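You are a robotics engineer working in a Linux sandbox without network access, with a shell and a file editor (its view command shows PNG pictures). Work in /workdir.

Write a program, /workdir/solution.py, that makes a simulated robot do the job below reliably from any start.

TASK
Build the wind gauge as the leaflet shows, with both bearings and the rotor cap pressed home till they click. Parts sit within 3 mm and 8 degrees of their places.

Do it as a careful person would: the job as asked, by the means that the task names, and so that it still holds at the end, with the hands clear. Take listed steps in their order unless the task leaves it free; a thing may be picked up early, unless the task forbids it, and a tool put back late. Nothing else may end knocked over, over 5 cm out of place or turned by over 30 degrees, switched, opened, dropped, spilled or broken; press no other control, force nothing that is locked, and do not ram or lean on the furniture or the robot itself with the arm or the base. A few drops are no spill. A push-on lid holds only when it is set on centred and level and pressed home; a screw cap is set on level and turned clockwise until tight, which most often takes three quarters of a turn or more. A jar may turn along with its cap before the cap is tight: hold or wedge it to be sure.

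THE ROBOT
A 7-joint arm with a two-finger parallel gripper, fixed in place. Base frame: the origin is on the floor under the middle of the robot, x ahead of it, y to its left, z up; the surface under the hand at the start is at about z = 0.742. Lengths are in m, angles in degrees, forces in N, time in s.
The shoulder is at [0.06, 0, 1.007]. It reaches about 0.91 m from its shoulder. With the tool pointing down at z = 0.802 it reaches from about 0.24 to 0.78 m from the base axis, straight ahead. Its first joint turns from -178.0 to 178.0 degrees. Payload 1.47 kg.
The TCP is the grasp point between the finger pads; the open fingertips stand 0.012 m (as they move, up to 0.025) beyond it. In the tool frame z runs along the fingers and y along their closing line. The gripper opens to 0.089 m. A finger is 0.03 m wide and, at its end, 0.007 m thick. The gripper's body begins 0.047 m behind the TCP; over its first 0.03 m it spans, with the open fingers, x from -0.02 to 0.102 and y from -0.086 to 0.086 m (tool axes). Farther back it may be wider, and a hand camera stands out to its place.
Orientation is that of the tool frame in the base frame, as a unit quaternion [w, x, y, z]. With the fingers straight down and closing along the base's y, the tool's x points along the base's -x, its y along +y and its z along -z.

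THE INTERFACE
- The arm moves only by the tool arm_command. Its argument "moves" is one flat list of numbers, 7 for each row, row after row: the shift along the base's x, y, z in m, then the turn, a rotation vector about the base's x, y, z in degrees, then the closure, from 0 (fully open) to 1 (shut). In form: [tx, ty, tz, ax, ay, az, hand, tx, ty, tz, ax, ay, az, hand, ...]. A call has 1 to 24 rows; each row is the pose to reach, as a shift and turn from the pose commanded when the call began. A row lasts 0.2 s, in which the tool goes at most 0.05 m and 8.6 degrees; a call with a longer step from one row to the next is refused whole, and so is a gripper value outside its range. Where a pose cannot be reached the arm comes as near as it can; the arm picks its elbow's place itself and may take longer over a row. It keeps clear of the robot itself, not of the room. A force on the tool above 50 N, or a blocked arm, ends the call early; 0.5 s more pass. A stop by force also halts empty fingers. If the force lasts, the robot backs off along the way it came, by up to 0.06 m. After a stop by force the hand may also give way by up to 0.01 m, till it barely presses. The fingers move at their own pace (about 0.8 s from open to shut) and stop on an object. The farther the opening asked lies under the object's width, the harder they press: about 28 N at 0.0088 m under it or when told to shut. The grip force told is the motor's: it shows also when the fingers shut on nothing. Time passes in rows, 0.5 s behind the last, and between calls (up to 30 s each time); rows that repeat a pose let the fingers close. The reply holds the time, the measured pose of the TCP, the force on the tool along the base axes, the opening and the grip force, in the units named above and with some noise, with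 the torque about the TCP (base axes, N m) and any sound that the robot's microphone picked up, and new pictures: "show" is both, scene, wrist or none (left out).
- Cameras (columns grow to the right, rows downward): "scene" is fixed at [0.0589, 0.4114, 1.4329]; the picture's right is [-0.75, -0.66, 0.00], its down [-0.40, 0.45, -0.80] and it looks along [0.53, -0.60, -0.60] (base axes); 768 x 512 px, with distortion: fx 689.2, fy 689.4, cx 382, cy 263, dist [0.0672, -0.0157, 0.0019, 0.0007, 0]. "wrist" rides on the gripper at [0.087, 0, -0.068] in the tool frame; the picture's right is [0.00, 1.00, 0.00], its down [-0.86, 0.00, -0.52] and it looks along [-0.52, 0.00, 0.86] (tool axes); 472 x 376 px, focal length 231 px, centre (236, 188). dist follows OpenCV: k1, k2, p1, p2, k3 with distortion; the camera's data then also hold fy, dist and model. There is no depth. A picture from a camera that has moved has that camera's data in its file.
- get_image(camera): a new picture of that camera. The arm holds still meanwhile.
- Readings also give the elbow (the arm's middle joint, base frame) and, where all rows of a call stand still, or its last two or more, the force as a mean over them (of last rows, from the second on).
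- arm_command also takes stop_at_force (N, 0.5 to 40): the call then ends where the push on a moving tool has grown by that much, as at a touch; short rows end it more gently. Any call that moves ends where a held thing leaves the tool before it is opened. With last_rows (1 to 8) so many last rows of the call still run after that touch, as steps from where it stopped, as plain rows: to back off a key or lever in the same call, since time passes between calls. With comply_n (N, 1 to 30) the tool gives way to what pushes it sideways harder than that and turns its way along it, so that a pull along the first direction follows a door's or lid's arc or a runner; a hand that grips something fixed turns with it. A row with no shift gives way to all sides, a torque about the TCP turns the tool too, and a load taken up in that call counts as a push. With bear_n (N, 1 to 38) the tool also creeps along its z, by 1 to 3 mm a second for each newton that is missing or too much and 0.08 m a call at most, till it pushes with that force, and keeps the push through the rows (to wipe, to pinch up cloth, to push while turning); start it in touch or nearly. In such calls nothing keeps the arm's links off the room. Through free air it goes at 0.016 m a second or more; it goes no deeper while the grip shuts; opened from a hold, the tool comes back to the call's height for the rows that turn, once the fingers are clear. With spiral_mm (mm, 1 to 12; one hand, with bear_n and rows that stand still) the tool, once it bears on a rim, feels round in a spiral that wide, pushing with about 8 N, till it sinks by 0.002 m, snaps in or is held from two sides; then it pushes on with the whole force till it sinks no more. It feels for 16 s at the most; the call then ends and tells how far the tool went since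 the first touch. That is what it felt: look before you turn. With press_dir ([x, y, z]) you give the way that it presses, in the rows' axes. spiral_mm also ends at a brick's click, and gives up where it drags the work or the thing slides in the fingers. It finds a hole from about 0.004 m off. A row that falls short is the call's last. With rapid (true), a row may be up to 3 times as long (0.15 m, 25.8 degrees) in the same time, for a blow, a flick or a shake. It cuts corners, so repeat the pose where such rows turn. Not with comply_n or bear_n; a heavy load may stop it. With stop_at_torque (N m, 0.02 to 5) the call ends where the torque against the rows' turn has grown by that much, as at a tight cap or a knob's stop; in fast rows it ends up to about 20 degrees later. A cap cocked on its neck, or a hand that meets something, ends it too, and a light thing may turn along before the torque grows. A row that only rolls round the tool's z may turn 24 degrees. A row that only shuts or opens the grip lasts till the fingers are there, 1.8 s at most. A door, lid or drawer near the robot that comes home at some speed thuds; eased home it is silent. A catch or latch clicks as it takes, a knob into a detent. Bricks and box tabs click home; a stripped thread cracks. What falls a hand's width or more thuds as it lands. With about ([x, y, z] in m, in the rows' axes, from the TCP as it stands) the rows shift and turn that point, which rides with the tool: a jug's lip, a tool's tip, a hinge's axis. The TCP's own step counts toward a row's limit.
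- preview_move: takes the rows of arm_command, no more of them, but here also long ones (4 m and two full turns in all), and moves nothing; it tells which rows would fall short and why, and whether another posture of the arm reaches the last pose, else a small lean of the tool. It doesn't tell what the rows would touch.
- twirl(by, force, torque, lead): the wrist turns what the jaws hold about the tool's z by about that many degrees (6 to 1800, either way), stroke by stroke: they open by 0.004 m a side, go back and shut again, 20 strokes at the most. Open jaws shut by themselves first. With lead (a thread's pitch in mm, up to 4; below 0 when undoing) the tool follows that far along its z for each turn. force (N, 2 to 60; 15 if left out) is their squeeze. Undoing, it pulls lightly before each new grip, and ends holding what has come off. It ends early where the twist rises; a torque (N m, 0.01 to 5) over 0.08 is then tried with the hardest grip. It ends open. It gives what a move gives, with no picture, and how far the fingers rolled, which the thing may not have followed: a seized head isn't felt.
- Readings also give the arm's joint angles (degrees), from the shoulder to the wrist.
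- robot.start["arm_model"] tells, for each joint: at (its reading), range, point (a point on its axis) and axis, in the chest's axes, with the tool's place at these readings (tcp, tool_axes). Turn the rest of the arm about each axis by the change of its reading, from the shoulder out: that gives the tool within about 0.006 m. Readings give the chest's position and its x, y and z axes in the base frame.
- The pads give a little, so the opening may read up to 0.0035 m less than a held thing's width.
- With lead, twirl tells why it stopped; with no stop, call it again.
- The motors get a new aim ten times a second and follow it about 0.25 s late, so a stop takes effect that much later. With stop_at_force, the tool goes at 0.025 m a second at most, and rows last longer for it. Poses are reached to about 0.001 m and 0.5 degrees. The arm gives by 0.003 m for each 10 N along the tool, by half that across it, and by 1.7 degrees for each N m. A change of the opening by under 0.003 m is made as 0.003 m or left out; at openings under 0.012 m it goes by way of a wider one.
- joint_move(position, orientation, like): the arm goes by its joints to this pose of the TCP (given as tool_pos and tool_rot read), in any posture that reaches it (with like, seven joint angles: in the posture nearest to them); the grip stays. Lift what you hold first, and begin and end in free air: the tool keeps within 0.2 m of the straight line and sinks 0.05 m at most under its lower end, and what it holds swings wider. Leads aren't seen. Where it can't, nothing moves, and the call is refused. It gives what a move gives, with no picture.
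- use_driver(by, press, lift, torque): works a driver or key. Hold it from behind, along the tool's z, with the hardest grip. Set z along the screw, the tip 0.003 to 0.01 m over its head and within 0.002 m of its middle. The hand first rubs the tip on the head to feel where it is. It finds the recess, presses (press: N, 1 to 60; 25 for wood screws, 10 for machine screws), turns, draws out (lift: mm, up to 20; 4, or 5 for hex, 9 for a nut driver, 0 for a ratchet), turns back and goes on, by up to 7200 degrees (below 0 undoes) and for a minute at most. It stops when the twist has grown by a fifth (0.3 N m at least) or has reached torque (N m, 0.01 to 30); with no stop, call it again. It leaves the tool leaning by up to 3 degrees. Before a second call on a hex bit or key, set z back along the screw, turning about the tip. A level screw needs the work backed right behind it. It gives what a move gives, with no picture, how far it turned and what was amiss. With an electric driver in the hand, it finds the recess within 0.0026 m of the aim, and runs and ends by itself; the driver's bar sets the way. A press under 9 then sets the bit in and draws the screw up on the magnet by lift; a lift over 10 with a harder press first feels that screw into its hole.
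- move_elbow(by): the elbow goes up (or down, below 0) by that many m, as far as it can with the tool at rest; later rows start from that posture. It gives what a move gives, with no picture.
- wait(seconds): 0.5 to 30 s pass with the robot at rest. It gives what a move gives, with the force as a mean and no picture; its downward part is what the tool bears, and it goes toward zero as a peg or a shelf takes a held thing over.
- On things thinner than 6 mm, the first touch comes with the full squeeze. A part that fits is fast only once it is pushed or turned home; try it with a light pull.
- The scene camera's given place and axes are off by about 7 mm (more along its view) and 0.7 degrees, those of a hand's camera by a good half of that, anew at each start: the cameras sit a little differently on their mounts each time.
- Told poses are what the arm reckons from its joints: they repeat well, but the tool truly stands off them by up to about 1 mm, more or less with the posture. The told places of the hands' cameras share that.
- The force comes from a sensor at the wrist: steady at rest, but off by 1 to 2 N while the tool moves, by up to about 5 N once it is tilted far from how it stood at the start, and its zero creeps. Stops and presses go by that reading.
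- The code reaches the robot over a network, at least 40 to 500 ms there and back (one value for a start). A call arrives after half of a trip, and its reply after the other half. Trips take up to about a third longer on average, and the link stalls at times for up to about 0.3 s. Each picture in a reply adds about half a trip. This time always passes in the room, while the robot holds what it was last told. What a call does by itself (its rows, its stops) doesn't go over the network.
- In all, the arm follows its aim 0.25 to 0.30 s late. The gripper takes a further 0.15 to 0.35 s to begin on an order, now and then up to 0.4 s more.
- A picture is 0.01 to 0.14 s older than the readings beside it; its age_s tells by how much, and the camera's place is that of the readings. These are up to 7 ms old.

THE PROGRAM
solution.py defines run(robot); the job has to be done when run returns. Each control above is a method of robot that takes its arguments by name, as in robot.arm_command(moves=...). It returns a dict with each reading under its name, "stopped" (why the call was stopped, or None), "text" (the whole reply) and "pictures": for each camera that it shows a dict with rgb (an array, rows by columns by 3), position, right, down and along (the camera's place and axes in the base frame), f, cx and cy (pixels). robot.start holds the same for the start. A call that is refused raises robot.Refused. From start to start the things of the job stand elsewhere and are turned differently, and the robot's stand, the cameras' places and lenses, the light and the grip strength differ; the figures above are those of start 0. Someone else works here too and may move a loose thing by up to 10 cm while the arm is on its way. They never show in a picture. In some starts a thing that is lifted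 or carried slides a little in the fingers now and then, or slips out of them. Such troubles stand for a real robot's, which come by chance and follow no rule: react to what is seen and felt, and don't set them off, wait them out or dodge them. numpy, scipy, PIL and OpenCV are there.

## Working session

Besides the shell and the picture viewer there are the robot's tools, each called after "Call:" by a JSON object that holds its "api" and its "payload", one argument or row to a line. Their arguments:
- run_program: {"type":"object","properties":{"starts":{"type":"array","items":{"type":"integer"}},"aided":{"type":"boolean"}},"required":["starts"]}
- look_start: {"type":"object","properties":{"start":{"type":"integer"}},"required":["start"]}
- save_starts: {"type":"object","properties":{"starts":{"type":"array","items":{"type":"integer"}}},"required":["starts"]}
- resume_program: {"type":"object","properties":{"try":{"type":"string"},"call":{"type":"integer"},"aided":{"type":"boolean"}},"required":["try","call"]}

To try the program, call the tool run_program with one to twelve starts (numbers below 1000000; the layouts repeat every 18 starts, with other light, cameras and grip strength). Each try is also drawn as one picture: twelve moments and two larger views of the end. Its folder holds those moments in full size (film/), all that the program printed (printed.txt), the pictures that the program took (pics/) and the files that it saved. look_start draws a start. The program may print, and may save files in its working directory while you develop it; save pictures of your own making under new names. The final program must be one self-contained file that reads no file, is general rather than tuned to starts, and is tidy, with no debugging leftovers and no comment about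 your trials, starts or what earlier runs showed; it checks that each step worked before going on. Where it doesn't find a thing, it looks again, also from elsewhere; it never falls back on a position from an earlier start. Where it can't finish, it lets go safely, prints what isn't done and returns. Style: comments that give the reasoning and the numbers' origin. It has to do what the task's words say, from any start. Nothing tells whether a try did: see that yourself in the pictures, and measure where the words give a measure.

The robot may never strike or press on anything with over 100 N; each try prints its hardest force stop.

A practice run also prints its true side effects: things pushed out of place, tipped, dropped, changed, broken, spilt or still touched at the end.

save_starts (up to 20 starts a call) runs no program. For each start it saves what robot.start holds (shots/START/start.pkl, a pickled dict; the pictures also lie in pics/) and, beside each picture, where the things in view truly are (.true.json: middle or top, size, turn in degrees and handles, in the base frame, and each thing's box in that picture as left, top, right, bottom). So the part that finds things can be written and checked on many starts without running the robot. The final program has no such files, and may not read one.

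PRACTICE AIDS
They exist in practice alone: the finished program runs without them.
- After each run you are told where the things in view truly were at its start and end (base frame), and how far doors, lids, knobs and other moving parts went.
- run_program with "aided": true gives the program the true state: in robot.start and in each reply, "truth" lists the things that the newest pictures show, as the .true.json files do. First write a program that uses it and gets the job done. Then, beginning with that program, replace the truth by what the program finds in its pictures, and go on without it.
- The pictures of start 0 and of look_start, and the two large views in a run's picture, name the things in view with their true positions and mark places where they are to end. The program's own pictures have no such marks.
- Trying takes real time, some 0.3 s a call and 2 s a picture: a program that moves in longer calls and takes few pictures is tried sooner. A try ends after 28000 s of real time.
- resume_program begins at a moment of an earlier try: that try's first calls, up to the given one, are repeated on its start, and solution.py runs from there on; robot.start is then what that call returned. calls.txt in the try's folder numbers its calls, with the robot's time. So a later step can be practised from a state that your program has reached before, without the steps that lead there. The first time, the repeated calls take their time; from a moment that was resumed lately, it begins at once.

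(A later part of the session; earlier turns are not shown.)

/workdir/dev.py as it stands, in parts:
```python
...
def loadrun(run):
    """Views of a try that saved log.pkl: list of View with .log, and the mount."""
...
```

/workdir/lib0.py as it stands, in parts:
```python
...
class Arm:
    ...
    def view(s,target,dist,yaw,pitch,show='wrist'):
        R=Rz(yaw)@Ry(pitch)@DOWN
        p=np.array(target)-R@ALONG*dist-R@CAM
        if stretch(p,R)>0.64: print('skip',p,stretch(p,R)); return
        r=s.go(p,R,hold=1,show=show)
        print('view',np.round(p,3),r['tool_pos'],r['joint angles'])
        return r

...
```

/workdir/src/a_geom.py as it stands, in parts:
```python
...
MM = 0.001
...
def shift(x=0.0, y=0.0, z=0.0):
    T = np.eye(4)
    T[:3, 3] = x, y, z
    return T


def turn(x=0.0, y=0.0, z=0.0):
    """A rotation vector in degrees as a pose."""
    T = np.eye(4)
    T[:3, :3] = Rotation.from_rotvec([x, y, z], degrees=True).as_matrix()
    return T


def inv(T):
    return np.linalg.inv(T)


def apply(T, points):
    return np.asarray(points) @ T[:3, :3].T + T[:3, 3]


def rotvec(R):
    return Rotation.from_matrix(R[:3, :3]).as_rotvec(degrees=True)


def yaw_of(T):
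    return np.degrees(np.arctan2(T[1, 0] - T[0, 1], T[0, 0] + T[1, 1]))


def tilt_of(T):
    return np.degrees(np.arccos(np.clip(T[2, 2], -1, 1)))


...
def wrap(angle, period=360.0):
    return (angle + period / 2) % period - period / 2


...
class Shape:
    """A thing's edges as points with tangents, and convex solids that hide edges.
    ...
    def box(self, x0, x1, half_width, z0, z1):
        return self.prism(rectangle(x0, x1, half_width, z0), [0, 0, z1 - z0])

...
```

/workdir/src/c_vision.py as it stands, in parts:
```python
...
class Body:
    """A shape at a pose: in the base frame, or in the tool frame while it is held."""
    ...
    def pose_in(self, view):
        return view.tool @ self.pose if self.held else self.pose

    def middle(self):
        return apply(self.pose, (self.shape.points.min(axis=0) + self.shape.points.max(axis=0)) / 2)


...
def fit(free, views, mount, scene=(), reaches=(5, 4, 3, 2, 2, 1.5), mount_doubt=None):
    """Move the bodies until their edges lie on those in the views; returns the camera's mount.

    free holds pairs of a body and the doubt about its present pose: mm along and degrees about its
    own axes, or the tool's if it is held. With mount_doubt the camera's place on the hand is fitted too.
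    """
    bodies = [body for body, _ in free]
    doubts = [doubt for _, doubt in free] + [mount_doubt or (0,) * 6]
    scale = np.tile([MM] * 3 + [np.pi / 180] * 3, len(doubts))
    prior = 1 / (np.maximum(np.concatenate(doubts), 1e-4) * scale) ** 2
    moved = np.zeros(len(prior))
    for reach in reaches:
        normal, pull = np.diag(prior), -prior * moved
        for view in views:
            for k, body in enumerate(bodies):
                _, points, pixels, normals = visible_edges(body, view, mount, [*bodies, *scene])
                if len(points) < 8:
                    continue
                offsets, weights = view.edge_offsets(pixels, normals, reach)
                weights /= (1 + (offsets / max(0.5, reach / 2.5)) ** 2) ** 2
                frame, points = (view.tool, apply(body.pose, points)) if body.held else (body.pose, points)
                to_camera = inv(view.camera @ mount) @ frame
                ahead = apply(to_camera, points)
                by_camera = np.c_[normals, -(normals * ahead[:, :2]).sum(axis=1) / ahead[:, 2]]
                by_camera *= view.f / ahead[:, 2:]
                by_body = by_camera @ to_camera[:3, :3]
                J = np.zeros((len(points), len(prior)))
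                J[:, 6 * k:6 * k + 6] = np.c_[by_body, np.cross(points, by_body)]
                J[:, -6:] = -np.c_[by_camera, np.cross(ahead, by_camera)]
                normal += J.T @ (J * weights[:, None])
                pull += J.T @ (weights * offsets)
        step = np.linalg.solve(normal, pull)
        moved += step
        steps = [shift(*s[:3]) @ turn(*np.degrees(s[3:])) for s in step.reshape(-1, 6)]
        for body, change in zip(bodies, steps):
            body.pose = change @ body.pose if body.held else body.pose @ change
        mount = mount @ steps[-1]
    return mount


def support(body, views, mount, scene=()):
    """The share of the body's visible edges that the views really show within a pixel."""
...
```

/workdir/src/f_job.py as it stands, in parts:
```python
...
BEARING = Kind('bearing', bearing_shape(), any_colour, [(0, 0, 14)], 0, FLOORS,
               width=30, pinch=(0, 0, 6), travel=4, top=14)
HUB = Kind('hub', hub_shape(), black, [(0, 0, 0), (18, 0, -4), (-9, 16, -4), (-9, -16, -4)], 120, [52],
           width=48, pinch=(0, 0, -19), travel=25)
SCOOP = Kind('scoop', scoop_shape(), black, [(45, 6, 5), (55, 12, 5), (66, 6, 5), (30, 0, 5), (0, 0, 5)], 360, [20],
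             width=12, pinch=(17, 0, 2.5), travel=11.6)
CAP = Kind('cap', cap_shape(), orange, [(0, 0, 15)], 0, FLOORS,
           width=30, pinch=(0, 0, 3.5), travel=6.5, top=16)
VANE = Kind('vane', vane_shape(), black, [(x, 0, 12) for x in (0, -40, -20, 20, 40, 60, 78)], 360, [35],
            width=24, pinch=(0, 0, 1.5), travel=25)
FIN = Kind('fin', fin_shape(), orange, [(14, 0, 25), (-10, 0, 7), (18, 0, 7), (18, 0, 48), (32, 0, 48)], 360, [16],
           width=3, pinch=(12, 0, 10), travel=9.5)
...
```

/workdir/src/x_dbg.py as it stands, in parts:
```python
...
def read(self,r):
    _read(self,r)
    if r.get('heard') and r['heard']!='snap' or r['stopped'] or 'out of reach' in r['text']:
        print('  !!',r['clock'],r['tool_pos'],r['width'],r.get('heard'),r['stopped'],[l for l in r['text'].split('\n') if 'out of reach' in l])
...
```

```bash
cd /workdir && sed -n 331,800p src/f_job.py
```

```text
                return False
            inhand(self, kind, part, views[-1], 'over')  # DBG
            fit([(part, (1, 1, 0.3, 0.5, 0.5, 1 if kind.period else 0))], views, self.mount, self.built.values())
            print('   held', round(support(part, views[-1:], self.mount), 2), 'par', round(support(self.built[step.parent], views[-1:], self.mount, [part, *self.built.values()]), 2), end=''); truth(arm, kind.name, arm.tool @ part.pose)  # DBG
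        return True

    def insert(self, kind, goal, axis):
        """Feel the part into its seat; True if it went all the way."""
        arm = self.arm
        start = shift(*axis * (kind.travel + 1.5 * MM)) @ goal
        arm.travel(start)
        arm.trim(start)
        arm.rest(4)
        free = arm.force
        out = ''  # DBG
        stuck = 0
        for _ in range(45):
            force = arm.force - free
            push = force @ axis
            side = force - push * axis
            miss = (arm.tool - goal)[:3, 3]
            left = miss @ axis
            out += f' {np.round(miss / MM, 1)}F{force.round(1)}' if np.linalg.norm(force) > 1.2 else ' .'  # DBG
            if push > 3 and left < 1.5 * MM:
                print('  in', out)  # DBG
                return True
            stuck = stuck + 1 if push > 2.5 else 0
            if stuck > 5 or left < -8 * MM:
                break
            give = unit(side) * min(0.35 * MM * max(np.linalg.norm(side) - 0.4, 0), 0.7 * MM)
            entered = kind.travel - left > 3 * MM
            down = np.clip(left, 1.2 * MM, 4 * MM) if entered and push < 1 else 1.2 * MM
            arm.nudge(give - axis * (down if push < 3 else 0))
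        print('  FAILED', out)  # DBG
        return False

    def place(self, step, part):
        arm, kind = self.arm, step.kind
        for _ in range(5):
            if not self.line_up(step, part):
                self.find_gauge_again()
            elif self.insert(kind, *self.seated(step, part.pose)):
                break
        else:
            raise Trouble(f'the {step.name} does not go in')
        arm.nudge(1.5 * MM * UP)
        arm.grip(kind.width + 0.012)
        arm.travel(shift(z=0.06 if kind is FIN else 0.03) @ arm.aim, step=0.01)

    def inspect(self, step):
        """Look whether the step's part sits in its seat, and note it as built if so."""
        self.arm.grip(FULL_WIDTH)
        self.built.pop(step.name, None)
        for _ in range(2):
            part = Body(step.kind.shape, self.built[step.parent].pose @ step.seat)
            views = [self.look_at(part.middle(), 0.19, side, lean) for side, lean in ((-60, 20), (0, 5))]
            if self.refit_gauge(views, [step.parent], [part]):
                break
            self.find_gauge_again()
        part.pose = seat = self.built[step.parent].pose @ step.seat
        fit([(part, (2, 2, 1, 3, 3, 5 if step.kind.period else 0))], views, self.mount, self.built.values())
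        off = inv(seat) @ part.pose
        score = likeness(step.kind, part, views, self.mount, self.built.values())
        print('  result', show(off), round(score, 2), end=''); truth(self.arm, step.kind.name, part.pose)  # DBG
        if score > 0.4 and np.linalg.norm(off[:3, 3]) < 3 * MM and tilt_of(off) < 8:
            self.built[step.name] = part
        return step.name in self.built

    def press(self, step):
        """Push a bearing or the cap home with the shut fingertips; True once it has clicked."""
        arm = self.arm
        top = apply(self.built[step.name].pose, step.kind.top * UP)
        start = tool_pose(top + (finger_tip(0) + 2 * MM) * UP, bearing_of(top))
        inward = unit((SHOULDER - top) * [1, 1, 0])
        arm.grip(0)
        self.go_over(shift(z=0.03) @ start)
        arm.travel(start, step=0.01)
        arm.rest(3)
        free = arm.force
        arm.nudge(-3 * MM * UP)
        for _ in range(20):
            force = arm.force - free
            if 'snap' in ' '.join(arm.sounds) or force[2] > 41:
                break
            arm.nudge(0.15 * MM * force * [1, 1, 0] + 3 * MM * (0.2 * inward - UP))
        print('  press', force.round(0), arm.sounds, ((arm.tool - start)[:3, 3] / MM).round(1))  # DBG
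        arm.travel(start, step=0.005)
        arm.travel(shift(z=0.03) @ start)
        return 'snap' in ' '.join(arm.sounds)

    def let_go(self):
        """Put down what is held where it came from, and take the hand up."""
        arm = self.arm
        if arm.holding is not None:
            width = arm.holding
            arm.move(shift(z=0.04) @ arm.aim, step=0.006)
            self.go_over(shift(z=0.04) @ self.taken_at)
            arm.move(self.taken_at, step=0.003, stop_at_force=4)
            arm.grip(width + 0.012)
        elif arm.closure == 1:
            arm.grip(arm.width + 0.012)
        arm.move(within_reach(at_height(arm.aim, max(self.safe_height(), arm.aim[2, 3])), MOST_STRETCH), step=0.02)
        arm.grip(FULL_WIDTH)

    def do(self, step):
        arm = self.arm
        for _ in range(4):
            arm.sounds = []
            try:
                self.place(step, self.pick(step))
                if self.inspect(step):
                    break
                print(f'The {step.name} does not sit in its place.')
            except Lost as trouble:
                print(f'{step.name}: {trouble}.')
                dump(self)  # DBG
                self.places[step.kind].insert(0, arm.tool[:3, 3])
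                self.let_go()
                if self.inspect(step):
                    break
            except Trouble as trouble:
                print(f'{step.name}: {trouble}.')
                dump(self)  # DBG
                if 'was found' in str(trouble): raise  # DBG
                self.let_go()
        else:
            raise Trouble(f'the {step.name} could not be set in')
        self.places[step.kind].pop(0)
        if step.kind.top and not any(self.press(step) for _ in range(2)):
            raise Trouble(f'the {step.name} does not click home')
        arm.grip(FULL_WIDTH)

    def build(self):
        self.find_stand()
        for step in STEPS:
            print('==', step.name, self.arm.reply['clock'])  # DBG
            self.do(step)
```

```bash
cd /workdir; cat dev.py summ.sh slides.py; ls runs | tail -40; nproc
```

```text
import json,glob,os,pickle,sys
for _f in ('a_geom','b_shapes','c_vision','d_find'):
    if os.path.exists(f'/workdir/src/{_f}.py'): exec(open(f'/workdir/src/{_f}.py').read())
np.set_printoptions(precision=4,suppress=True,linewidth=170)
CAM_T=shift(0.0859,-0.0018,-0.0669); CAM_T[:3,:3]=np.array([[0,1,0],[-0.8557,0,-0.5175],[-0.5175,0,0.8557]]).T
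def loadview(run,i,width=0.0888):
    p=json.load(open(f'{run}/pics/{i:03d}_wrist.json')); p['rgb']=cv2.imread(f'{run}/pics/{i:03d}_wrist.png')[...,::-1].copy()
    v=View({'pictures':{'wrist':p},'tool':None,'width':width}); v.tool=v.camera@inv(CAM_T); v.n=i
    return v
def overlay(view,bodies,mount,sc=3,crop=None,g=0.6,half=None):
    im=(255*(view.rgb[...,::-1]/255.)**g).astype(np.uint8)
    im=cv2.resize(im,None,fx=sc,fy=sc,interpolation=cv2.INTER_CUBIC)
    for b in bodies:
        _,_,px,_=visible_edges(b,view,mount,bodies)
        for p in (px+0.5)*sc-0.5: cv2.circle(im,(int(round(p[0])),int(round(p[1]))),1 if sc>=3 else 0,(0,255,0),-1)
    if crop is not None:
        c=view.pixels(apply(inv(view.camera@mount),crop))
        h=half or 60; c=np.clip(c,h,np.array([472,376])-h).astype(int)
        im=im[int((c[1]-h)*sc):int((c[1]-h)*sc)+int(2*h*sc),int((c[0]-h)*sc):int((c[0]-h)*sc)+int(2*h*sc)].copy()
    cv2.putText(im,str(getattr(view,'n','')),(5,20),0,0.6,(0,255,255),2)
    return im
def sheet(ims,cols,f='v/a.png'):
    ims=list(ims)
    while len(ims)%cols: ims.append(ims[0]*0)
    cv2.imwrite(f,np.vstack([np.hstack(ims[i:i+cols]) for i in range(0,len(ims),cols)]))
def small(x): return shift(*x[:3])@turn(*np.degrees(x[3:]))
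def show(T): return f'{np.round(T[:3,3]*1000,2)} {np.round(rotvec(T),2)}'
def loadrun(run):
    """Views of a try that saved log.pkl: list of View with .log, and the mount."""
    L,m=pickle.load(open(f'{run}/log.pkl','rb'))[:2]
    fs=sorted(glob.glob(f'{run}/pics/*_wrist.json'),key=lambda f:int(os.path.basename(f).split('_')[0]))[1:]
    vs=[]
    for l,f in zip(L,fs):
        n=int(os.path.basename(f).split('_')[0])
        p=json.load(open(f)); p['rgb']=cv2.imread(f[:-4]+'png')[...,::-1].copy()
        v=View({'pictures':{'wrist':p},'tool':l['tool'],'width':l['width']}); v.n=n; v.log=l
        assert np.linalg.norm(v.camera[:3,3]-l['cam'])<1e-3,(f,l['tag'])
        vs.append(v)
    return vs,m
def plain(v,sc=1,g=0.8,rot=True):
    im=(255*(v.rgb[...,::-1]/255.)**g).astype(np.uint8)
    if rot: im=im[::-1,::-1]
    im=cv2.resize(im,None,fx=sc,fy=sc,interpolation=cv2.INTER_CUBIC)
    cv2.putText(im,str(v.n),(5,20),0,0.6,(0,255,255),2); return im
#!/bin/bash
# summ.sh NNN : short story of each try
for d in runs/$1_*; do echo -n "## ${d##*start}: "; awk '/^==/{h=$0; next} /^(DONE|TROUBLE|CRASH)|^[A-Za-z ]+: |^The |^Not|!!|FAILED/{ if(h){printf "%s | ",h; h=""}; s=$0; sub(/FAILED.*/,"FAILED",s); sub(/stopped in row/,"row",s); sub(/the force on the tool changed.*/,"force",s); gsub(/ +/," ",s); printf "%s | ",substr(s,1,170)} END{print ""}' $d/printed.txt; done
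exec(open('dev.py').read())
for d in sorted(glob.glob(f'runs/{sys.argv[1]}_*')):
    L,m=pickle.load(open(d+'/log.pkl','rb')); prev=None
    for i,l in enumerate(L):
        if 'kind' not in l or not l['truth']: continue
        ts=[t for t in l['truth'] if t['name'].endswith(l['kind'])]
        if not ts: continue
        t=min(ts,key=lambda t:np.linalg.norm(l['tool'][:3,3]-t['centre']))
        cur=(apply(inv(l['tool']),t['centre'])*1000,t['tilt'],wrap(t['yaw']-yaw_of(l['tool']@l['held'])),l['clock'])
        if l['what']=='grip': t0=l['clock']
        elif np.linalg.norm(cur[0]-prev[0])>1.5 or abs(wrap(cur[2]-prev[2]))>2.5:
            print(d[9:],i,l['kind'],l['what'],f'{prev[3]-t0:.0f}-{cur[3]-t0:.0f}s',(cur[0]-prev[0]).round(1),'tilt',prev[1],cur[1],'dyaw',round(wrap(cur[2]-prev[2]),1))
        prev=cur
002_start0
003_start0
004_start0
005_start0
006_start0
007_start0
008_start0
009_start13
009_start17
009_start7
014_start158
014_start7
015_start103
015_start110
015_start14
015_start144
015_start148
015_start149
015_start155
015_start16
015_start17
015_start25
015_start3
015_start9
2
```

View /workdir/start0/pics/000_scene.png

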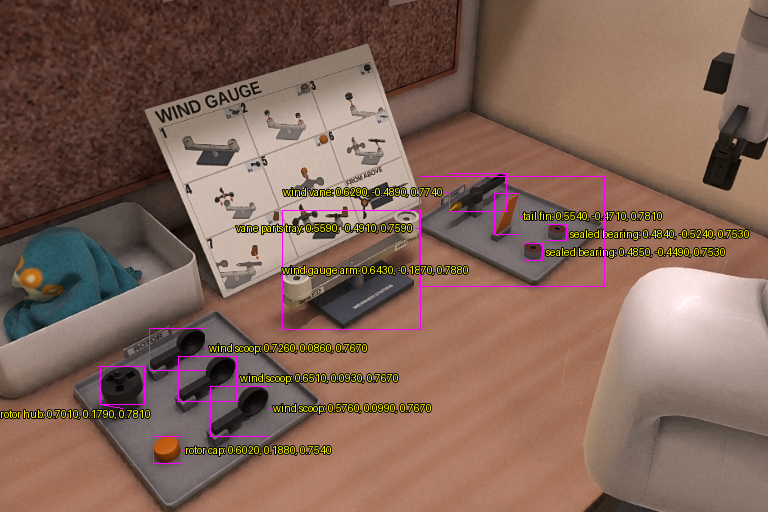

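```bash
cd /workdir && python slides.py 015; ./summ.sh 015 | cut -c1-900
```

```text
start103 16 bearing over 3-10s [-0.4  0.2  4.5] tilt 0 0 dyaw 1.4
start103 33 bearing over 3-10s [-0.1  0.4  3. ] tilt 0 0 dyaw 1.2
start110 34 bearing lift 0-4s [-0.4 -0.2  4.3] tilt 0 0 dyaw 2.0
start144 65 scoop over 3-11s [-2.2  0.4  0.3] tilt 1 2 dyaw 0.2
start144 75 scoop over 3-11s [-1.8  0.2  0.9] tilt 0 3 dyaw 0.1
start144 92 scoop over 3-11s [-1.8 -0.3  0.1] tilt 6 6 dyaw -0.1
start144 109 scoop over 3-11s [-1.8  0.1  0.3] tilt 0 3 dyaw 0.2
start148 35 hub lift 0-3s [-0.3  0.7  1.4] tilt 0 0 dyaw -0.1
start148 59 scoop over 11-13s [0.4 1.  1.6] tilt 2 2 dyaw -0.3
start149 99 fin over 8-10s [ 1.4  0.4 -0.5] tilt 1 1 dyaw -0.3
start155 16 bearing over 3-10s [-0.5  0.   4.4] tilt 0 0 dyaw 4.7
start155 53 hub over 3-9s [-0.3 -0.2  3.3] tilt 0 2 dyaw -4.7
start155 106 vane lift 0-3s [ 1.2 -1.   0.1] tilt 2 2 dyaw -0.1
start17 36 bearing over 9-11s [0.3 0.  1.6] tilt 0 0 dyaw 1.0
start17 54 hub over 9-11s [ 0.7 -0.5  2. ] tilt 0 0 dyaw -1.0
start17 83 scoop over 3-14s [-0.1 -0.6  2.3] tilt 0 2 dyaw 1.1
start17 112 fin lift 0-3s [-0.5  0.3  3.1] tilt 0 0 dyaw 0.0
start3 16 bearing over 3-10s [-1.2 -0.   0.4] tilt 0 1 dyaw 2.7
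start3 36 hub over 3-9s [0.5 0.3 0.3] tilt 0 1 dyaw 6.0
start3 46 scoop over 3-11s [-0.9  1.2  0.4] tilt 0 0 dyaw 0.2
start3 56 scoop over 3-11s [-2.  -1.3 -0. ] tilt 0 3 dyaw 0.7
start3 66 scoop over 3-15s [-2.4  1.5 -0.7] tilt 0 2 dyaw 0.1
start3 76 cap over 3-12s [-0.8 -1.2 -0.5] tilt 0 1 dyaw 0.5
start3 86 vane over 3-10s [-0.2  0.4  2.8] tilt 1 2 dyaw -1.5
## 103: == rotor bearing 75.9 |  FAILED |  FAILED |  FAILED |  FAILED |  FAILED | rotor bearing: the rotor bearing does not go in. |  !! 230.5 [0.6636, -0.2654, 0.7797] 0.0292 None row 14: force |  FAILED |  FAILED |  FAILED |  FAILED |  FAILED | rotor bearing: the rotor bearing does not go in. |  !! 381.2 [0.663, -0.2632, 0.8151] 0.0 thud row 4: the held thing left the tool; the commanded pose is now the measured one [] | TROUBLE the part slipped out of the fingers | 
## 110: == vane bearing 186.2 |  FAILED |  FAILED |  FAILED |  FAILED |  FAILED | vane bearing: the vane bearing does not go in. |  !! 394.2 [0.5443, -0.367, 0.8099] 0.0 None row 4: the held thing left the tool; the commanded pose is now the measured one [] | TROUBLE the part slipped out of the fingers | 
## 14: == vane bearing 175.1 |  !! 201.7 [0.5646, -0.4136, 0.804] 0.0 None row 6: the held thing left the tool; the commanded pose is now the measured one [] | vane bearing: the part slipped out of the fingers. | == fin 820.8 | DONE 909.0 | 
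## 144: == second scoop 469.1 | The second scoop does not sit in its place. |  FAILED |  FAILED |  FAILED |  FAILED |  FAILED | second scoop: the second scoop does not go in. |  FAILED |  FAILED |  FAILED |  FAILED |  FAILED | second scoop: the second scoop does not go in. |  !! 880.3 [0.5729, 0.1176, 0.7989] 0.0119 None row 12: force | == third scoop 964.2 | TROUBLE no loose scoop was found | 
## 148: == cap 592.5 |  !! 629.7 [0.6771, 0.1053, 0.9264] 0.0 None row 1: the held thing left the tool; the commanded pose is now the measured one [] | cap: the part slipped out of the fingers. |  !! 630.4 [0.6771, 0.1052, 0.9265] 0.0 None row 1: the held thing left the tool; the commanded pose is now the measured one [] | cap: no loose cap was found. | TROUBLE no loose cap was found | 
## 149: == fin 686.5 | DONE 769.3 | 
## 155: == rotor bearing 69.8 |  FAILED |  FAILED |  FAILED |  FAILED |  FAILED | rotor bearing: the rotor bearing does not go in. |  !! 226.2 [0.5243, -0.4335, 0.7884] 0.0292 None row 14: force | == hub 394.9 |  FAILED |  FAILED | == fin 932.1 | DONE 1021.3 | 
## 16: == rotor bearing 77.2 |  !! 103.1 [0.5988, -0.1473, 0.9354] 0.0887 None None ['out of reach, approached as far as the arm can: row 5 (row 5: joint 6 at its end (1 is at the shoulder); short by 0 | rotor bearing: a pose is out of reach. |  !! 116.6 [0.5988, -0.1475, 0.9371] 0.0887 None None ['out of reach, approached as far as the arm can: row 5 (row 5: joint 6 at its end (1 is at the shoulder); short by 0 | rotor bearing: a pose is out of reach. |  !! 131.5 [0.5983, -0.1474, 0.9355] 0.0887 None None ['out of reach, approached as far as the arm can: row 5 (row 5: joint 6 at its end (1 is at the shoulder); short by 0 | rotor bearing: a pose is out of reach. |  !! 145.0 [0.5991, -0.1474, 0.9356] 0.0887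 None None ['out of reach, approached as far as the arm can: row 5 (row 5: joint 6 at its end (1 is at the shoulder); short by 0 | rotor bearing: a pose is out of reach. | TROUBLE the r
## 17: == vane bearing 160.1 | vane bearing: the bearing is not where it was. |  FAILED |  FAILED |  FAILED |  FAILED | == fin 851.6 | DONE 927.1 | 
## 25: == fin 723.9 | DONE 809.7 | 
## 3: == fin 721.5 | DONE 805.8 | 
## 9: == fin 724.9 | TROUBLE the fin could not be set in | 
```

```bash
cd /workdir && cut -c1-600 runs/015_start103/printed.txt | head -60
```

```text
stand [0.89, 0.41, 0.47, 0.86, 0.49, 0.32]
mount [ 2.1 -5.1  5.1][-0.2 -0.3 -0.2] stand [700.5  69.8 738. ][  0.   -0.  -75.4] [0.88, 0.84, 0.68, 0.83, 0.82, 0.76, 0.87]
  T tilt 0 err [-0.5 -0.2 -0. ] -0.4
== rotor bearing 75.9
  places [0.76, 0.73, 0.49, 0.41]
  found [0.79, 0.79, 0.24]  T tilt 0 err [-0.4 -0.3 -0.1] -0.0
  clutter [0.05 0.06 0.06 0.06 0.05 0.03 0.   0.01 0.01 0.01 0.   0.02 0.05] outward -24  grasp -24 0 [0.582, 0.57] [0.158, 0.074]
  near 0.89  T tilt 0 err [-0.3 -0.3 -0.1] -0.0
  near 1.0  T tilt 0 err [-0.4 -0.4 -0.1] -0.0
    grip [-0.  -0.1 -0. ] [ 0.1 -0.1  0. ] 1.0 0.0296  T tilt 0 err [-0.5 -0.7 -0.1] -0.0
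    lift [-0.3  0.1  0.1] [ 0.  -0.2 -0. ] 0.99 0.0296  T tilt 0 err [-0.5  0.2 -0.8] -0.0
   gauge 0.82    over [ 6.   0.2 -3.3] [-0.1  6.7 -0. ] 0.32 0.0292  T tilt 0 err [-0.2  0.1  3.7] 0.0
   held 0.23 par 0.82  T tilt 0 err [0.4 0.1 3.7] 0.0
   gauge 0.76    over [ 4.8  0.  -3. ] [0.  4.4 0. ] 0.41 0.0292  T tilt 1 err [ 0.1 -0.4  3.2] 0.0
   held 0.25 par 0.76  T tilt 1 err [ 0.7 -0.2  3.2] 0.0
  FAILED  . [0.4 0.  7.1]F[-0.5 -0.3  1.4] [-0.1 -0.1  7.1]F[1.8 0.8 2.2] [0.1 0.  7. ]F[-1.4 -0.4  4. ] [0.1 0.  6.9]F[-1.4 -0.4  4. ] [0.1 0.  6.9]F[-1.3 -0.4  4. ] [-0.1  0.   7. ]F[1.9 0.6 3.5] [0.1 0.  6.8]F[-1.4 -0.3  4.1] [0.  0.  6.9]F[1.9 0.9 3.7]
   gauge 0.83    over [ 4.4  0.  -3.2] [ 0.1  4.1 -0. ] 0.37 0.0292  T tilt 1 err [1.4 0.  3.1] -0.0
   held 0.24 par 0.83  T tilt 1 err [1.6 0.2 3.1] -0.0
   gauge 0.79    over [-1.2 -0.2  2.9] [ 0.  -1.6  0. ] 0.81 0.0292  T tilt 4 err [1.7 0.1 2.9] -0.0
   held 0.18 par 0.79  T tilt 4 err [1.9 0.1 2.9] -0.0
  FAILED  . [-0.6 -0.1  7.1]F[-0.4 -0.1  1.3] [0.1 0.1 6.5]F[-0.2 -0.1  2. ] [0.9 0.1 5.8]F[0.7 0.6 2.2] [0.9 0.1 5.8]F[0.6 0.5 3.2] [0.9 0.1 5.8]F[0.6 0.5 3.2] [1.  0.1 5.8]F[-0.7 -0.7  3.9] [1.  0.1 5.8]F[-0.7 -0.6  3.9] [0.9 0.1 5.8]F[0.5 0.5 3.3] [0.9 0.1 5.8]F[0.5 0.4 3.3]
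   gauge 0.82    over [-0.7  0.   2.4] [-0.   0.1 -0. ] 0.53 0.0292  T tilt 8 err [ 1.3 -0.   3. ] 0.0
   held 0.42 par 0.82  T tilt 8 err [2.4 0.3 2.7] 0.0
   gauge 0.83    over [-2.8 -0.4  2.6] [ 0.1 -9.2  0. ] 0.97 0.0292  T tilt 10 err [2.6 0.7 2.6] 0.0
   held 0.43 par 0.83  T tilt 10 err [2.4 0.8 2.4] 0.0
  FAILED  . [ 0.2 -0.2  6. ]F[-0.6 -0.3  1.5] [ 0.2 -0.2  6. ]F[-1.2 -0.6  2.9] [ 0.2 -0.1  6. ]F[-1.8 -0.9  4.4] [ 0.2 -0.2  6. ]F[-0.8  0.3  3.9] [ 0.1 -0.2  6. ]F[0.6 0.1 3.5] [ 0.1 -0.2  6. ]F[0.6 0.  3.5] [-0.  -0.2  6. ]F[0.6 0.  3.5]
   gauge 0.83    over [-2.5  0.   2.2] [  0. -10.   0.] 1.0 0.0292  T tilt 10 err [2.4 0.4 1.7] 0.0
   held 0.42 par 0.83  T tilt 10 err [2.2 0.3 1.6] 0.0
   gauge 0.79    over [-2.3  0.4  2.1] [-0.2 -4.6 -0. ] 0.61 0.0292  T tilt 10 err [2.2 0.8 1.9] -0.0
   held 0.47 par 0.79  T tilt 10 err [2.  0.6 1.7] -0.0
  FAILED  . [ 0.3 -0.2  5.5]F[-0.7 -0.6  1.6] [ 0.3 -0.2  5.5]F[0.1 0.3 2.4] [ 0.4 -0.2  5.4]F[-0.4  0.1  3.7] [ 0.4 -0.1  5.4]F[-0.2  0.2  3.7] [ 0.5 -0.1  5.4]F[-0.1  0.2  3.6] [ 0.5 -0.1  5.4]F[-0.1  0.3  3.6] [ 0.5 -0.1  5.4]F[0.  0.3 3.6] [ 0.5 -0.1  5.4]F[ 0.8 -0.1  3.5]
   gauge 0.8    over [-2.2 -0.1  2. ] [  0.  -10.2  -0. ] 0.97 0.0292  T tilt 11 err [ 2.9 -0.1  1.5] 0.0
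   held 0.48 par 0.8  T tilt 11 err [ 2.8 -0.1  1.5] 0.0
   gauge 0.84    over [-1.5  0.1  1.8] [-0.1 -2.9 -0. ] 0.54 0.0292  T tilt 11 err [1.9 0.1 1.9] 0.0
   held 0.46 par 0.84  T tilt 11 err [1.9 0.1 1.7] 0.0
  FAILED  . [ 0.  -0.2  5.6]F[-0.1 -0.1  1.8] [-0.1 -0.1  5.3]F[-0.2 -0.2  3.6] [-0.1 -0.1  5.2]F[-0.2 -0.2  3.6] [ 0.  -0.1  5.2]F[-0.  -0.2  3.5] [ 0.  -0.1  5.2]F[ 0.1 -0.1  3.5] [ 0.  -0.1  5.2]F[ 0.2 -0.   3.4] [ 0.1 -0.1  5.2]F[0.3 0.  3.4]
rotor bearing: the rotor bearing does not go in.
      D wind gauge arm [0.7, 0.07, 0.784] -75.0 0
      D rotor hub [0.631, 0.434, 0.778] -75.0 0
      D wind scoop [0.686, 0.355, 0.763] -75.0 0
      D wind scoop [0.613, 0.336, 0.763] -75.0 0
      D wind scoop [0.541, 0.317, 0.763] -75.0 0
      D wind vane [0.8, -0.206, 0.77] -82.0 2
      D tail fin [0.724, -0.199, 0.778] -82.0 0
      D sealed bearing [0.652, -0.19, 0.749] -82.0 0
      D sealed bearing [0.669, 0.176, 0.836] -41.0 11
      D rotor cap [0.534, 0.409, 0.75] -75.0 0
      D rotor parts tray [0.601, 0.354, 0.755] -75.0 0
      D vane parts tray [0.732, -0.219, 0.755] -82.0 0
  !! 230.5 [0.6636, -0.2654, 0.7797] 0.0292 None stopped in row 14: the force on the tool changed by as much as was asked; the commanded pose now lies on the row's line, as far along as the tool got []
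  found [0.85, 0.81, 0.24]  T tilt 0 err [-0.4 -0.7  0.1] -0.0
  clutter [0.05 0.07 0.07 0.07 0.06 0.03 0.01 0.01 0.02 0.01 0.   0.02 0.05] outward -24  grasp -24 0 [0.582, 0.568] [0.158, 0.074]
  near 0.88  T tilt 0 err [-0.3 -0.5  0.1] -0.0
  near 0.99  T tilt 0 err [-0.6 -0.7  0.2] -0.0
    grip [-0.2 -0.1  0.2] [ 0.  -0.1  0. ] 1.0 0.0296  T tilt 0 err [-0.5 -0.6  0.2] -0.0
    lift [-0.3 -0.1  0.3] [ 0. -0. -0.] 0.99 0.0296  T tilt 0 err [-0.2 -0.6  0.2] -0.0
   gauge 0.82    over [ 5.7  0.1 -3.4] [ 0.   5.7 -0. ] 0.38 0.0292  T tilt 0 err [ 0.2 -0.2  3.2] 0.0
   held 0.24 par 0.82  T tilt 0 err [ 0.6 -0.1  3.1] 0.0
   gauge 0.8    over [ 3.9  0.  -2.3] [0.  4.6 0. ] 0.4 0.0292  T tilt 1 err [ 0.4 -0.2  3.8] 0.0
   held 0.21 par 0.8  T tilt 1 err [ 0.7 -0.2  3.7] 0.0
```

```bash
cd /workdir && cp -r src src_old2 && python - <<'E'
import re
p='src/c_vision.py'; s=open(p).read()
s=s.replace('''                frame, points = (view.tool, apply(body.pose, points)) if body.held else (body.pose, points)
                to_camera = inv(view.camera @ mount) @ frame
''','''                points = apply(inv(body.pivot()), points)
                to_camera = inv(view.camera @ mount) @ body.pose_in(view) @ body.pivot()
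''')
s=s.replace('''            body.pose = change @ body.pose if body.held else body.pose @ change
''','''            body.pose = body.pose @ body.pivot() @ change @ inv(body.pivot())
''')
s=s.replace('''    def middle(self):
''','''    def pivot(self):
        """The frame in which it may shift and turn: its own, or while held the tool's at the pads' ends."""
        return inv(self.pose) @ shift(z=0.019) if self.held else np.eye(4)

    def middle(self):
''')
s=s.replace('''mm along and degrees about its
    own axes, or the tool's if it is held. With''','''mm along and degrees about the
    axes of its pivot. With''')
open(p,'w').write(s)
E
cat > trk.py <<'E'
exec(open('dev.py').read()); exec(open('src/e_arm.py').read()); exec(open('src/f_job.py').read())
np.set_printoptions(suppress=True,linewidth=200,legacy='1.25')
MID=dict(bearing=[0,0,.007],hub=[0,0,-.0125],scoop=[.036,.0075,.005],cap=[0,0,.008],vane=[.0025,0,-.0036],fin=[.01,0,.023],arm=[0,0,.046])
K={k.name:k for k in (BEARING,HUB,SCOOP,CAP,VANE,FIN)}
def ref(kind,part,v,m):
    holder=Body(Shape().box(-25,25,25,-60,{'hub':-17}.get(kind.name,-1.5)),v.tool@part.pose)
    fit([(part,(1,1,0.1,0.5,0.5,1 if kind.period else 0))],[v],m,[holder] if kind.period else [],reaches=(3,2,2,1.5))
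def track(kind,part,v,m):
    res=[]
    pitch=0.7 if kind in (SCOOP,FIN) else 2
    for dz in (0,2,4,6):
        for yaw in ((0,-6,6) if kind is HUB else (0,)):
            t=Body(part.shape,shift(z=dz*MM)@part.pose@turn(z=yaw),True)
            fit([(t,(0.1,0.5,2,0.5,pitch,4 if kind is HUB else 1 if kind.period else 0))],[v],m,reaches=(3,3,2,2,1.5,1.5))
            res.append((support(t,[v],m),t))
    sc=[round(s,2) for s,_ in res]
    part.pose=max(res,key=lambda r:r[0]-0.01*np.linalg.norm(r[1].middle()-part.middle())/MM)[1].pose
    return sc
if __name__=='__main__':
  for d in sorted(glob.glob(f'runs/{sys.argv[1]}')):
    vs,m=loadrun(d); print(d)
    for v in vs:
        l=v.log
        if 'kind' not in l or (len(sys.argv)>2 and l['kind'] not in sys.argv[2:]): continue
        kind=K[l['kind']]
        if l['what']=='grip':
            part=Body(kind.shape,l['held'].copy(),True); ref(kind,part,v,m); p0=Body(kind.shape,part.pose.copy(),True); sc=[round(support(part,[v],m),2)]; cnt=0
            print(f'{v.n:4d}',l['kind'],((part.middle()-Body(kind.shape,l['held']).middle())*1000).round(1),end=' ')
        else: sc=track(kind,part,v,m); cnt+=1
        ts=[t for t in l['truth'] if t['name'].endswith(l['kind'])]
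        c=apply(v.tool@part.pose,MID[kind.name]); t=min(ts,key=lambda t:np.linalg.norm(c-t['centre']))
        if cnt==0: print('err',((c-t['centre'])*1000).round(1),sc,end=' | ')
        if cnt==3: print(((part.middle()-p0.middle())*1000).round(1),rotvec(part.pose@inv(p0.pose)).round(1),max(sc),'err',((c-t['centre'])*1000).round(1),'tilt',t['tilt'],round(tilt_of(v.tool@part.pose),1),'yaw',round(wrap(yaw_of(v.tool@part.pose)-t['yaw'],kind.period or .01),1))
E
time python trk.py '015_*' bearing cap
```

```text
runs/015_start103
  59 bearing [-0.  -0.1 -0. ] err [-0.5 -0.6 -0. ] [1.0] | [-0.   0.1  4.1] [-0.  -0.9 -0. ] 0.94 err [-0.6 -0.4 -0.8] tilt 1 0.7 yaw 0.0
 199 bearing [ 0.1 -0.1  0. ] err [-0.4 -0.5  0.1] [1.0] | [ 0.1 -0.1  3.6] [0.2 0.3 0. ] 0.94 err [ 0.1 -0.   0.3] tilt 1 0.5 yaw 0.0
runs/015_start110
  62 bearing [0.2 0.1 0. ] err [ 0.5  0.  -0.2] [0.99] | [ 0.2 -0.1 -0.2] [-0.   0.9 -0. ] 0.99 err [ 0.8 -0.1  0.3] tilt 0 1.0 yaw -0.0
 155 bearing [-0.1 -0.2 -0. ] err [ 0.8  0.3 -0.2] [0.99] | [-0.2  0.4  3.7] [-0.  -2.3 -0. ] 0.98 err [ 0.5 -0.6 -0.3] tilt 3 2.4 yaw -0.0
runs/015_start14
  62 bearing [-0.2 -0.1 -0. ] err [-0.9  1.7 -2.4] [0.85] | [ 0.  -0.  -0.4] [-0.  -0.6  0. ] 0.81 err [-1.8  0.6 -2. ] tilt 1 0.7 yaw 0.0
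 138 bearing [-0.2 -0.  -0.1] err [-2.   2.  -2.3] [0.87] |  166 bearing [-0.2 -0.1 -0. ] err [-1.4  1.3 -2.6] [0.82] | [-0.  -0.2 -0.5] [-0.  -0.9 -0. ] 0.82 err [-1.1  1.6 -2.5] tilt 1 0.7 yaw 0.0
 443 cap [-0.3  0.1  0. ] err [ 0.1  0.3 -0.5] [0.7] | [ 0.  -0.3  0. ] [0.1 0.7 0. ] 0.92 err [-0.3  0.1 -0.4] tilt 0 1.1 yaw 0.0
runs/015_start144
  62 bearing [ 0.1  0.  -0. ] err [-0.9 -1.3  0.5] [0.95] | [ 0.1  0.  -0.2] [-0.   0.4  0. ] 0.96 err [-0.2 -0.9  0.3] tilt 0 0.6 yaw -0.0
 151 bearing [ 0.3 -0.  -0. ] err [-1.2 -0.7 -1.3] [0.99] | [ 0.   0.2 -0.3] [0.  0.3 0. ] 0.97 err [-0.5 -1.2 -0.8] tilt 0 0.5 yaw 0.0
runs/015_start148
  62 bearing [ 0.1 -0.3 -0. ] err [ 0.4 -0.3  0. ] [0.98] | [0.  0.2 0.1] [-0.   0.3 -0. ] 0.99 err [-0.2 -0.6  0.9] tilt 0 0.3 yaw 0.0
 132 bearing [-0.  -0.2 -0. ] err [ 0.3 -0.7  0.1] [0.99] | [0.1 0.2 0. ] [-0.   0.6 -0. ] 0.99 err [-0.1 -0.1  0.8] tilt 0 0.4 yaw 0.0
 416 cap [ 0.  -0.2  0. ] err [ 0.9 -0.4  0.3] [0.8] | runs/015_start149
  49 bearing [-0.3  0.  -0. ] err [-0.5  0.2 -0.9] [0.98] | [ 0.1 -0.1  0.8] [ 0.   0.4 -0. ] 0.89 err [-0.2 -0.1 -1. ] tilt 0 0.2 yaw -0.0
 114 bearing [-0.1 -0.2 -0. ] err [-0.3  0.6 -1. ] [0.98] | [0.  0.2 0. ] [-0.   0.4  0. ] 0.94 err [ 0.   0.2 -1. ] tilt 0 0.3 yaw -0.0
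 399 cap [ 0.  -0.1  0. ] err [-0.1  0.1 -1.1] [0.71] | [-0.   0.2  0.7] [0.1 0.7 0. ] 0.89 err [ 0.1 -0.4 -1.4] tilt 0 1.1 yaw -0.0
runs/015_start155
  63 bearing [-0.1  0.1 -0. ] err [-0.7  0.6 -0.5] [0.95] | [ 0.2 -0.2  4.8] [0.  1.3 0. ] 0.93 err [-0.5 -0.  -0.9] tilt 0 1.1 yaw 0.0
 193 bearing [-0.1 -0.2 -0. ] err [-0.5  0.6 -0.6] [0.97] | [0.2 0.1 0.2] [-0.1  0.5 -0. ] 0.88 err [-0.8 -0.  -1.1] tilt 0 0.5 yaw 0.0
 252 bearing [-0.1  0.1 -0. ] err [-0.4 -0.  -0.5] [0.95] | [ 0.  0. -0.] [-0.   0.6  0. ] 0.96 err [-0.5 -0.2 -0.4] tilt 0 0.5 yaw 0.0
 549 cap [ 0.1 -0.1  0. ] err [-0.1 -0.7 -0.9] [0.93] | [ 0.  -0.3 -0.4] [ 0.2  1.3 -0. ] 0.93 err [-0.2  0.4 -0.2] tilt 1 2.2 yaw -0.0
runs/015_start16
runs/015_start17
  59 bearing [ 0.1  0.1 -0. ] err [-0.3  0.1 -0.5] [0.99] | [0.1 0.  0.3] [-0.   0.5 -0. ] 0.97 err [-1.   0.1 -0.6] tilt 0 0.4 yaw -0.0
 153 bearing [0.5 0.1 0. ] err [ 0.2  0.2 -0.3] [1.0] | [ 0.1 -0.2  1.5] [-0.   0.9  0. ] 0.95 err [-0.7 -0.2 -0.1] tilt 0 0.5 yaw -0.0
 509 cap [0.2 0.  0. ] err [ 0.2 -0.5 -0.7] [0.62] | [-0.   0.  -0.2] [-0.  1. -0.] 0.9 err [-0.5 -0.3 -0.2] tilt 0 1.1 yaw 0.0
runs/015_start25
  62 bearing [ 0.  -0.3 -0. ] err [ 0.2 -0.3  0.4] [0.99] | [ 0.1  0.3 -0.1] [-0.   0.5 -0. ] 0.98 err [0.4 0.3 0.5] tilt 0 0.8 yaw 0.0
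 129 bearing [ 0.1 -0.1  0. ] err [ 0.3 -0.4  0.5] [1.0] | [ 0.1 -0.1 -0.3] [ 0.1  0.6 -0. ] 0.97 err [ 0.9 -0.4  0.7] tilt 0 0.8 yaw -0.0
 415 cap [-0.5  0.2  0. ] err [0.3 0.1 0.4] [0.78] | [-0.  -0.3 -0.1] [0.  1.1 0. ] 0.93 err [1.3 0.4 0.8] tilt 0 1.0 yaw 0.0
runs/015_start3
  62 bearing [0.  0.3 0. ] err [-1.5 -1.8 -1. ] [0.99] | [ 0.1 -0.1 -0.2] [ 0.1 -0.1  0. ] 0.99 err [ 0.  -2.4 -0.3] tilt 1 0.4 yaw 0.0
 130 bearing [-0.2 -0.2 -0. ] err [-0.9 -1.1 -0.7] [0.99] | [0.  0.1 0.1] [-0.  -0.1 -0. ] 1.0 err [-0.1 -1.9 -1. ] tilt 0 0.1 yaw -0.0
 399 cap [-0.3  0.2  0. ] err [ 0.7 -2.5 -0.9] [0.72] | [-0.   0.1  0.8] [0.1 0.2 0. ] 0.9 err [-0.9 -2.2 -0.7] tilt 1 1.0 yaw -0.0
runs/015_start9
  62 bearing [ 0.2 -0.1 -0. ] err [ 0.5  0.4 -1.1] [0.99] | [ 0.1 -0.   0.2] [-0.   0.1 -0. ] 0.98 err [-0.6  0.3 -1.2] tilt 0 0.2 yaw -0.0
 135 bearing [-0.  -0.3 -0. ] err [ 0.3  0.2 -0.7] [0.98] | [0.  0.3 0.3] [0.1 0.1 0. ] 0.99 err [-0.5  0.1 -0.8] tilt 0 0.1 yaw 0.0
 431 cap [0.2 0.  0. ] err [ 0.1  0.3 -1.2] [0.87] | [-0.   0.1 -0.7] [0.2 0.9 0. ] 0.92 err [-0.1  0.5 -0.9] tilt 0 1.3 yaw -0.0
real	0m21.601s
user	0m19.619s
sys	0m1.338s
```

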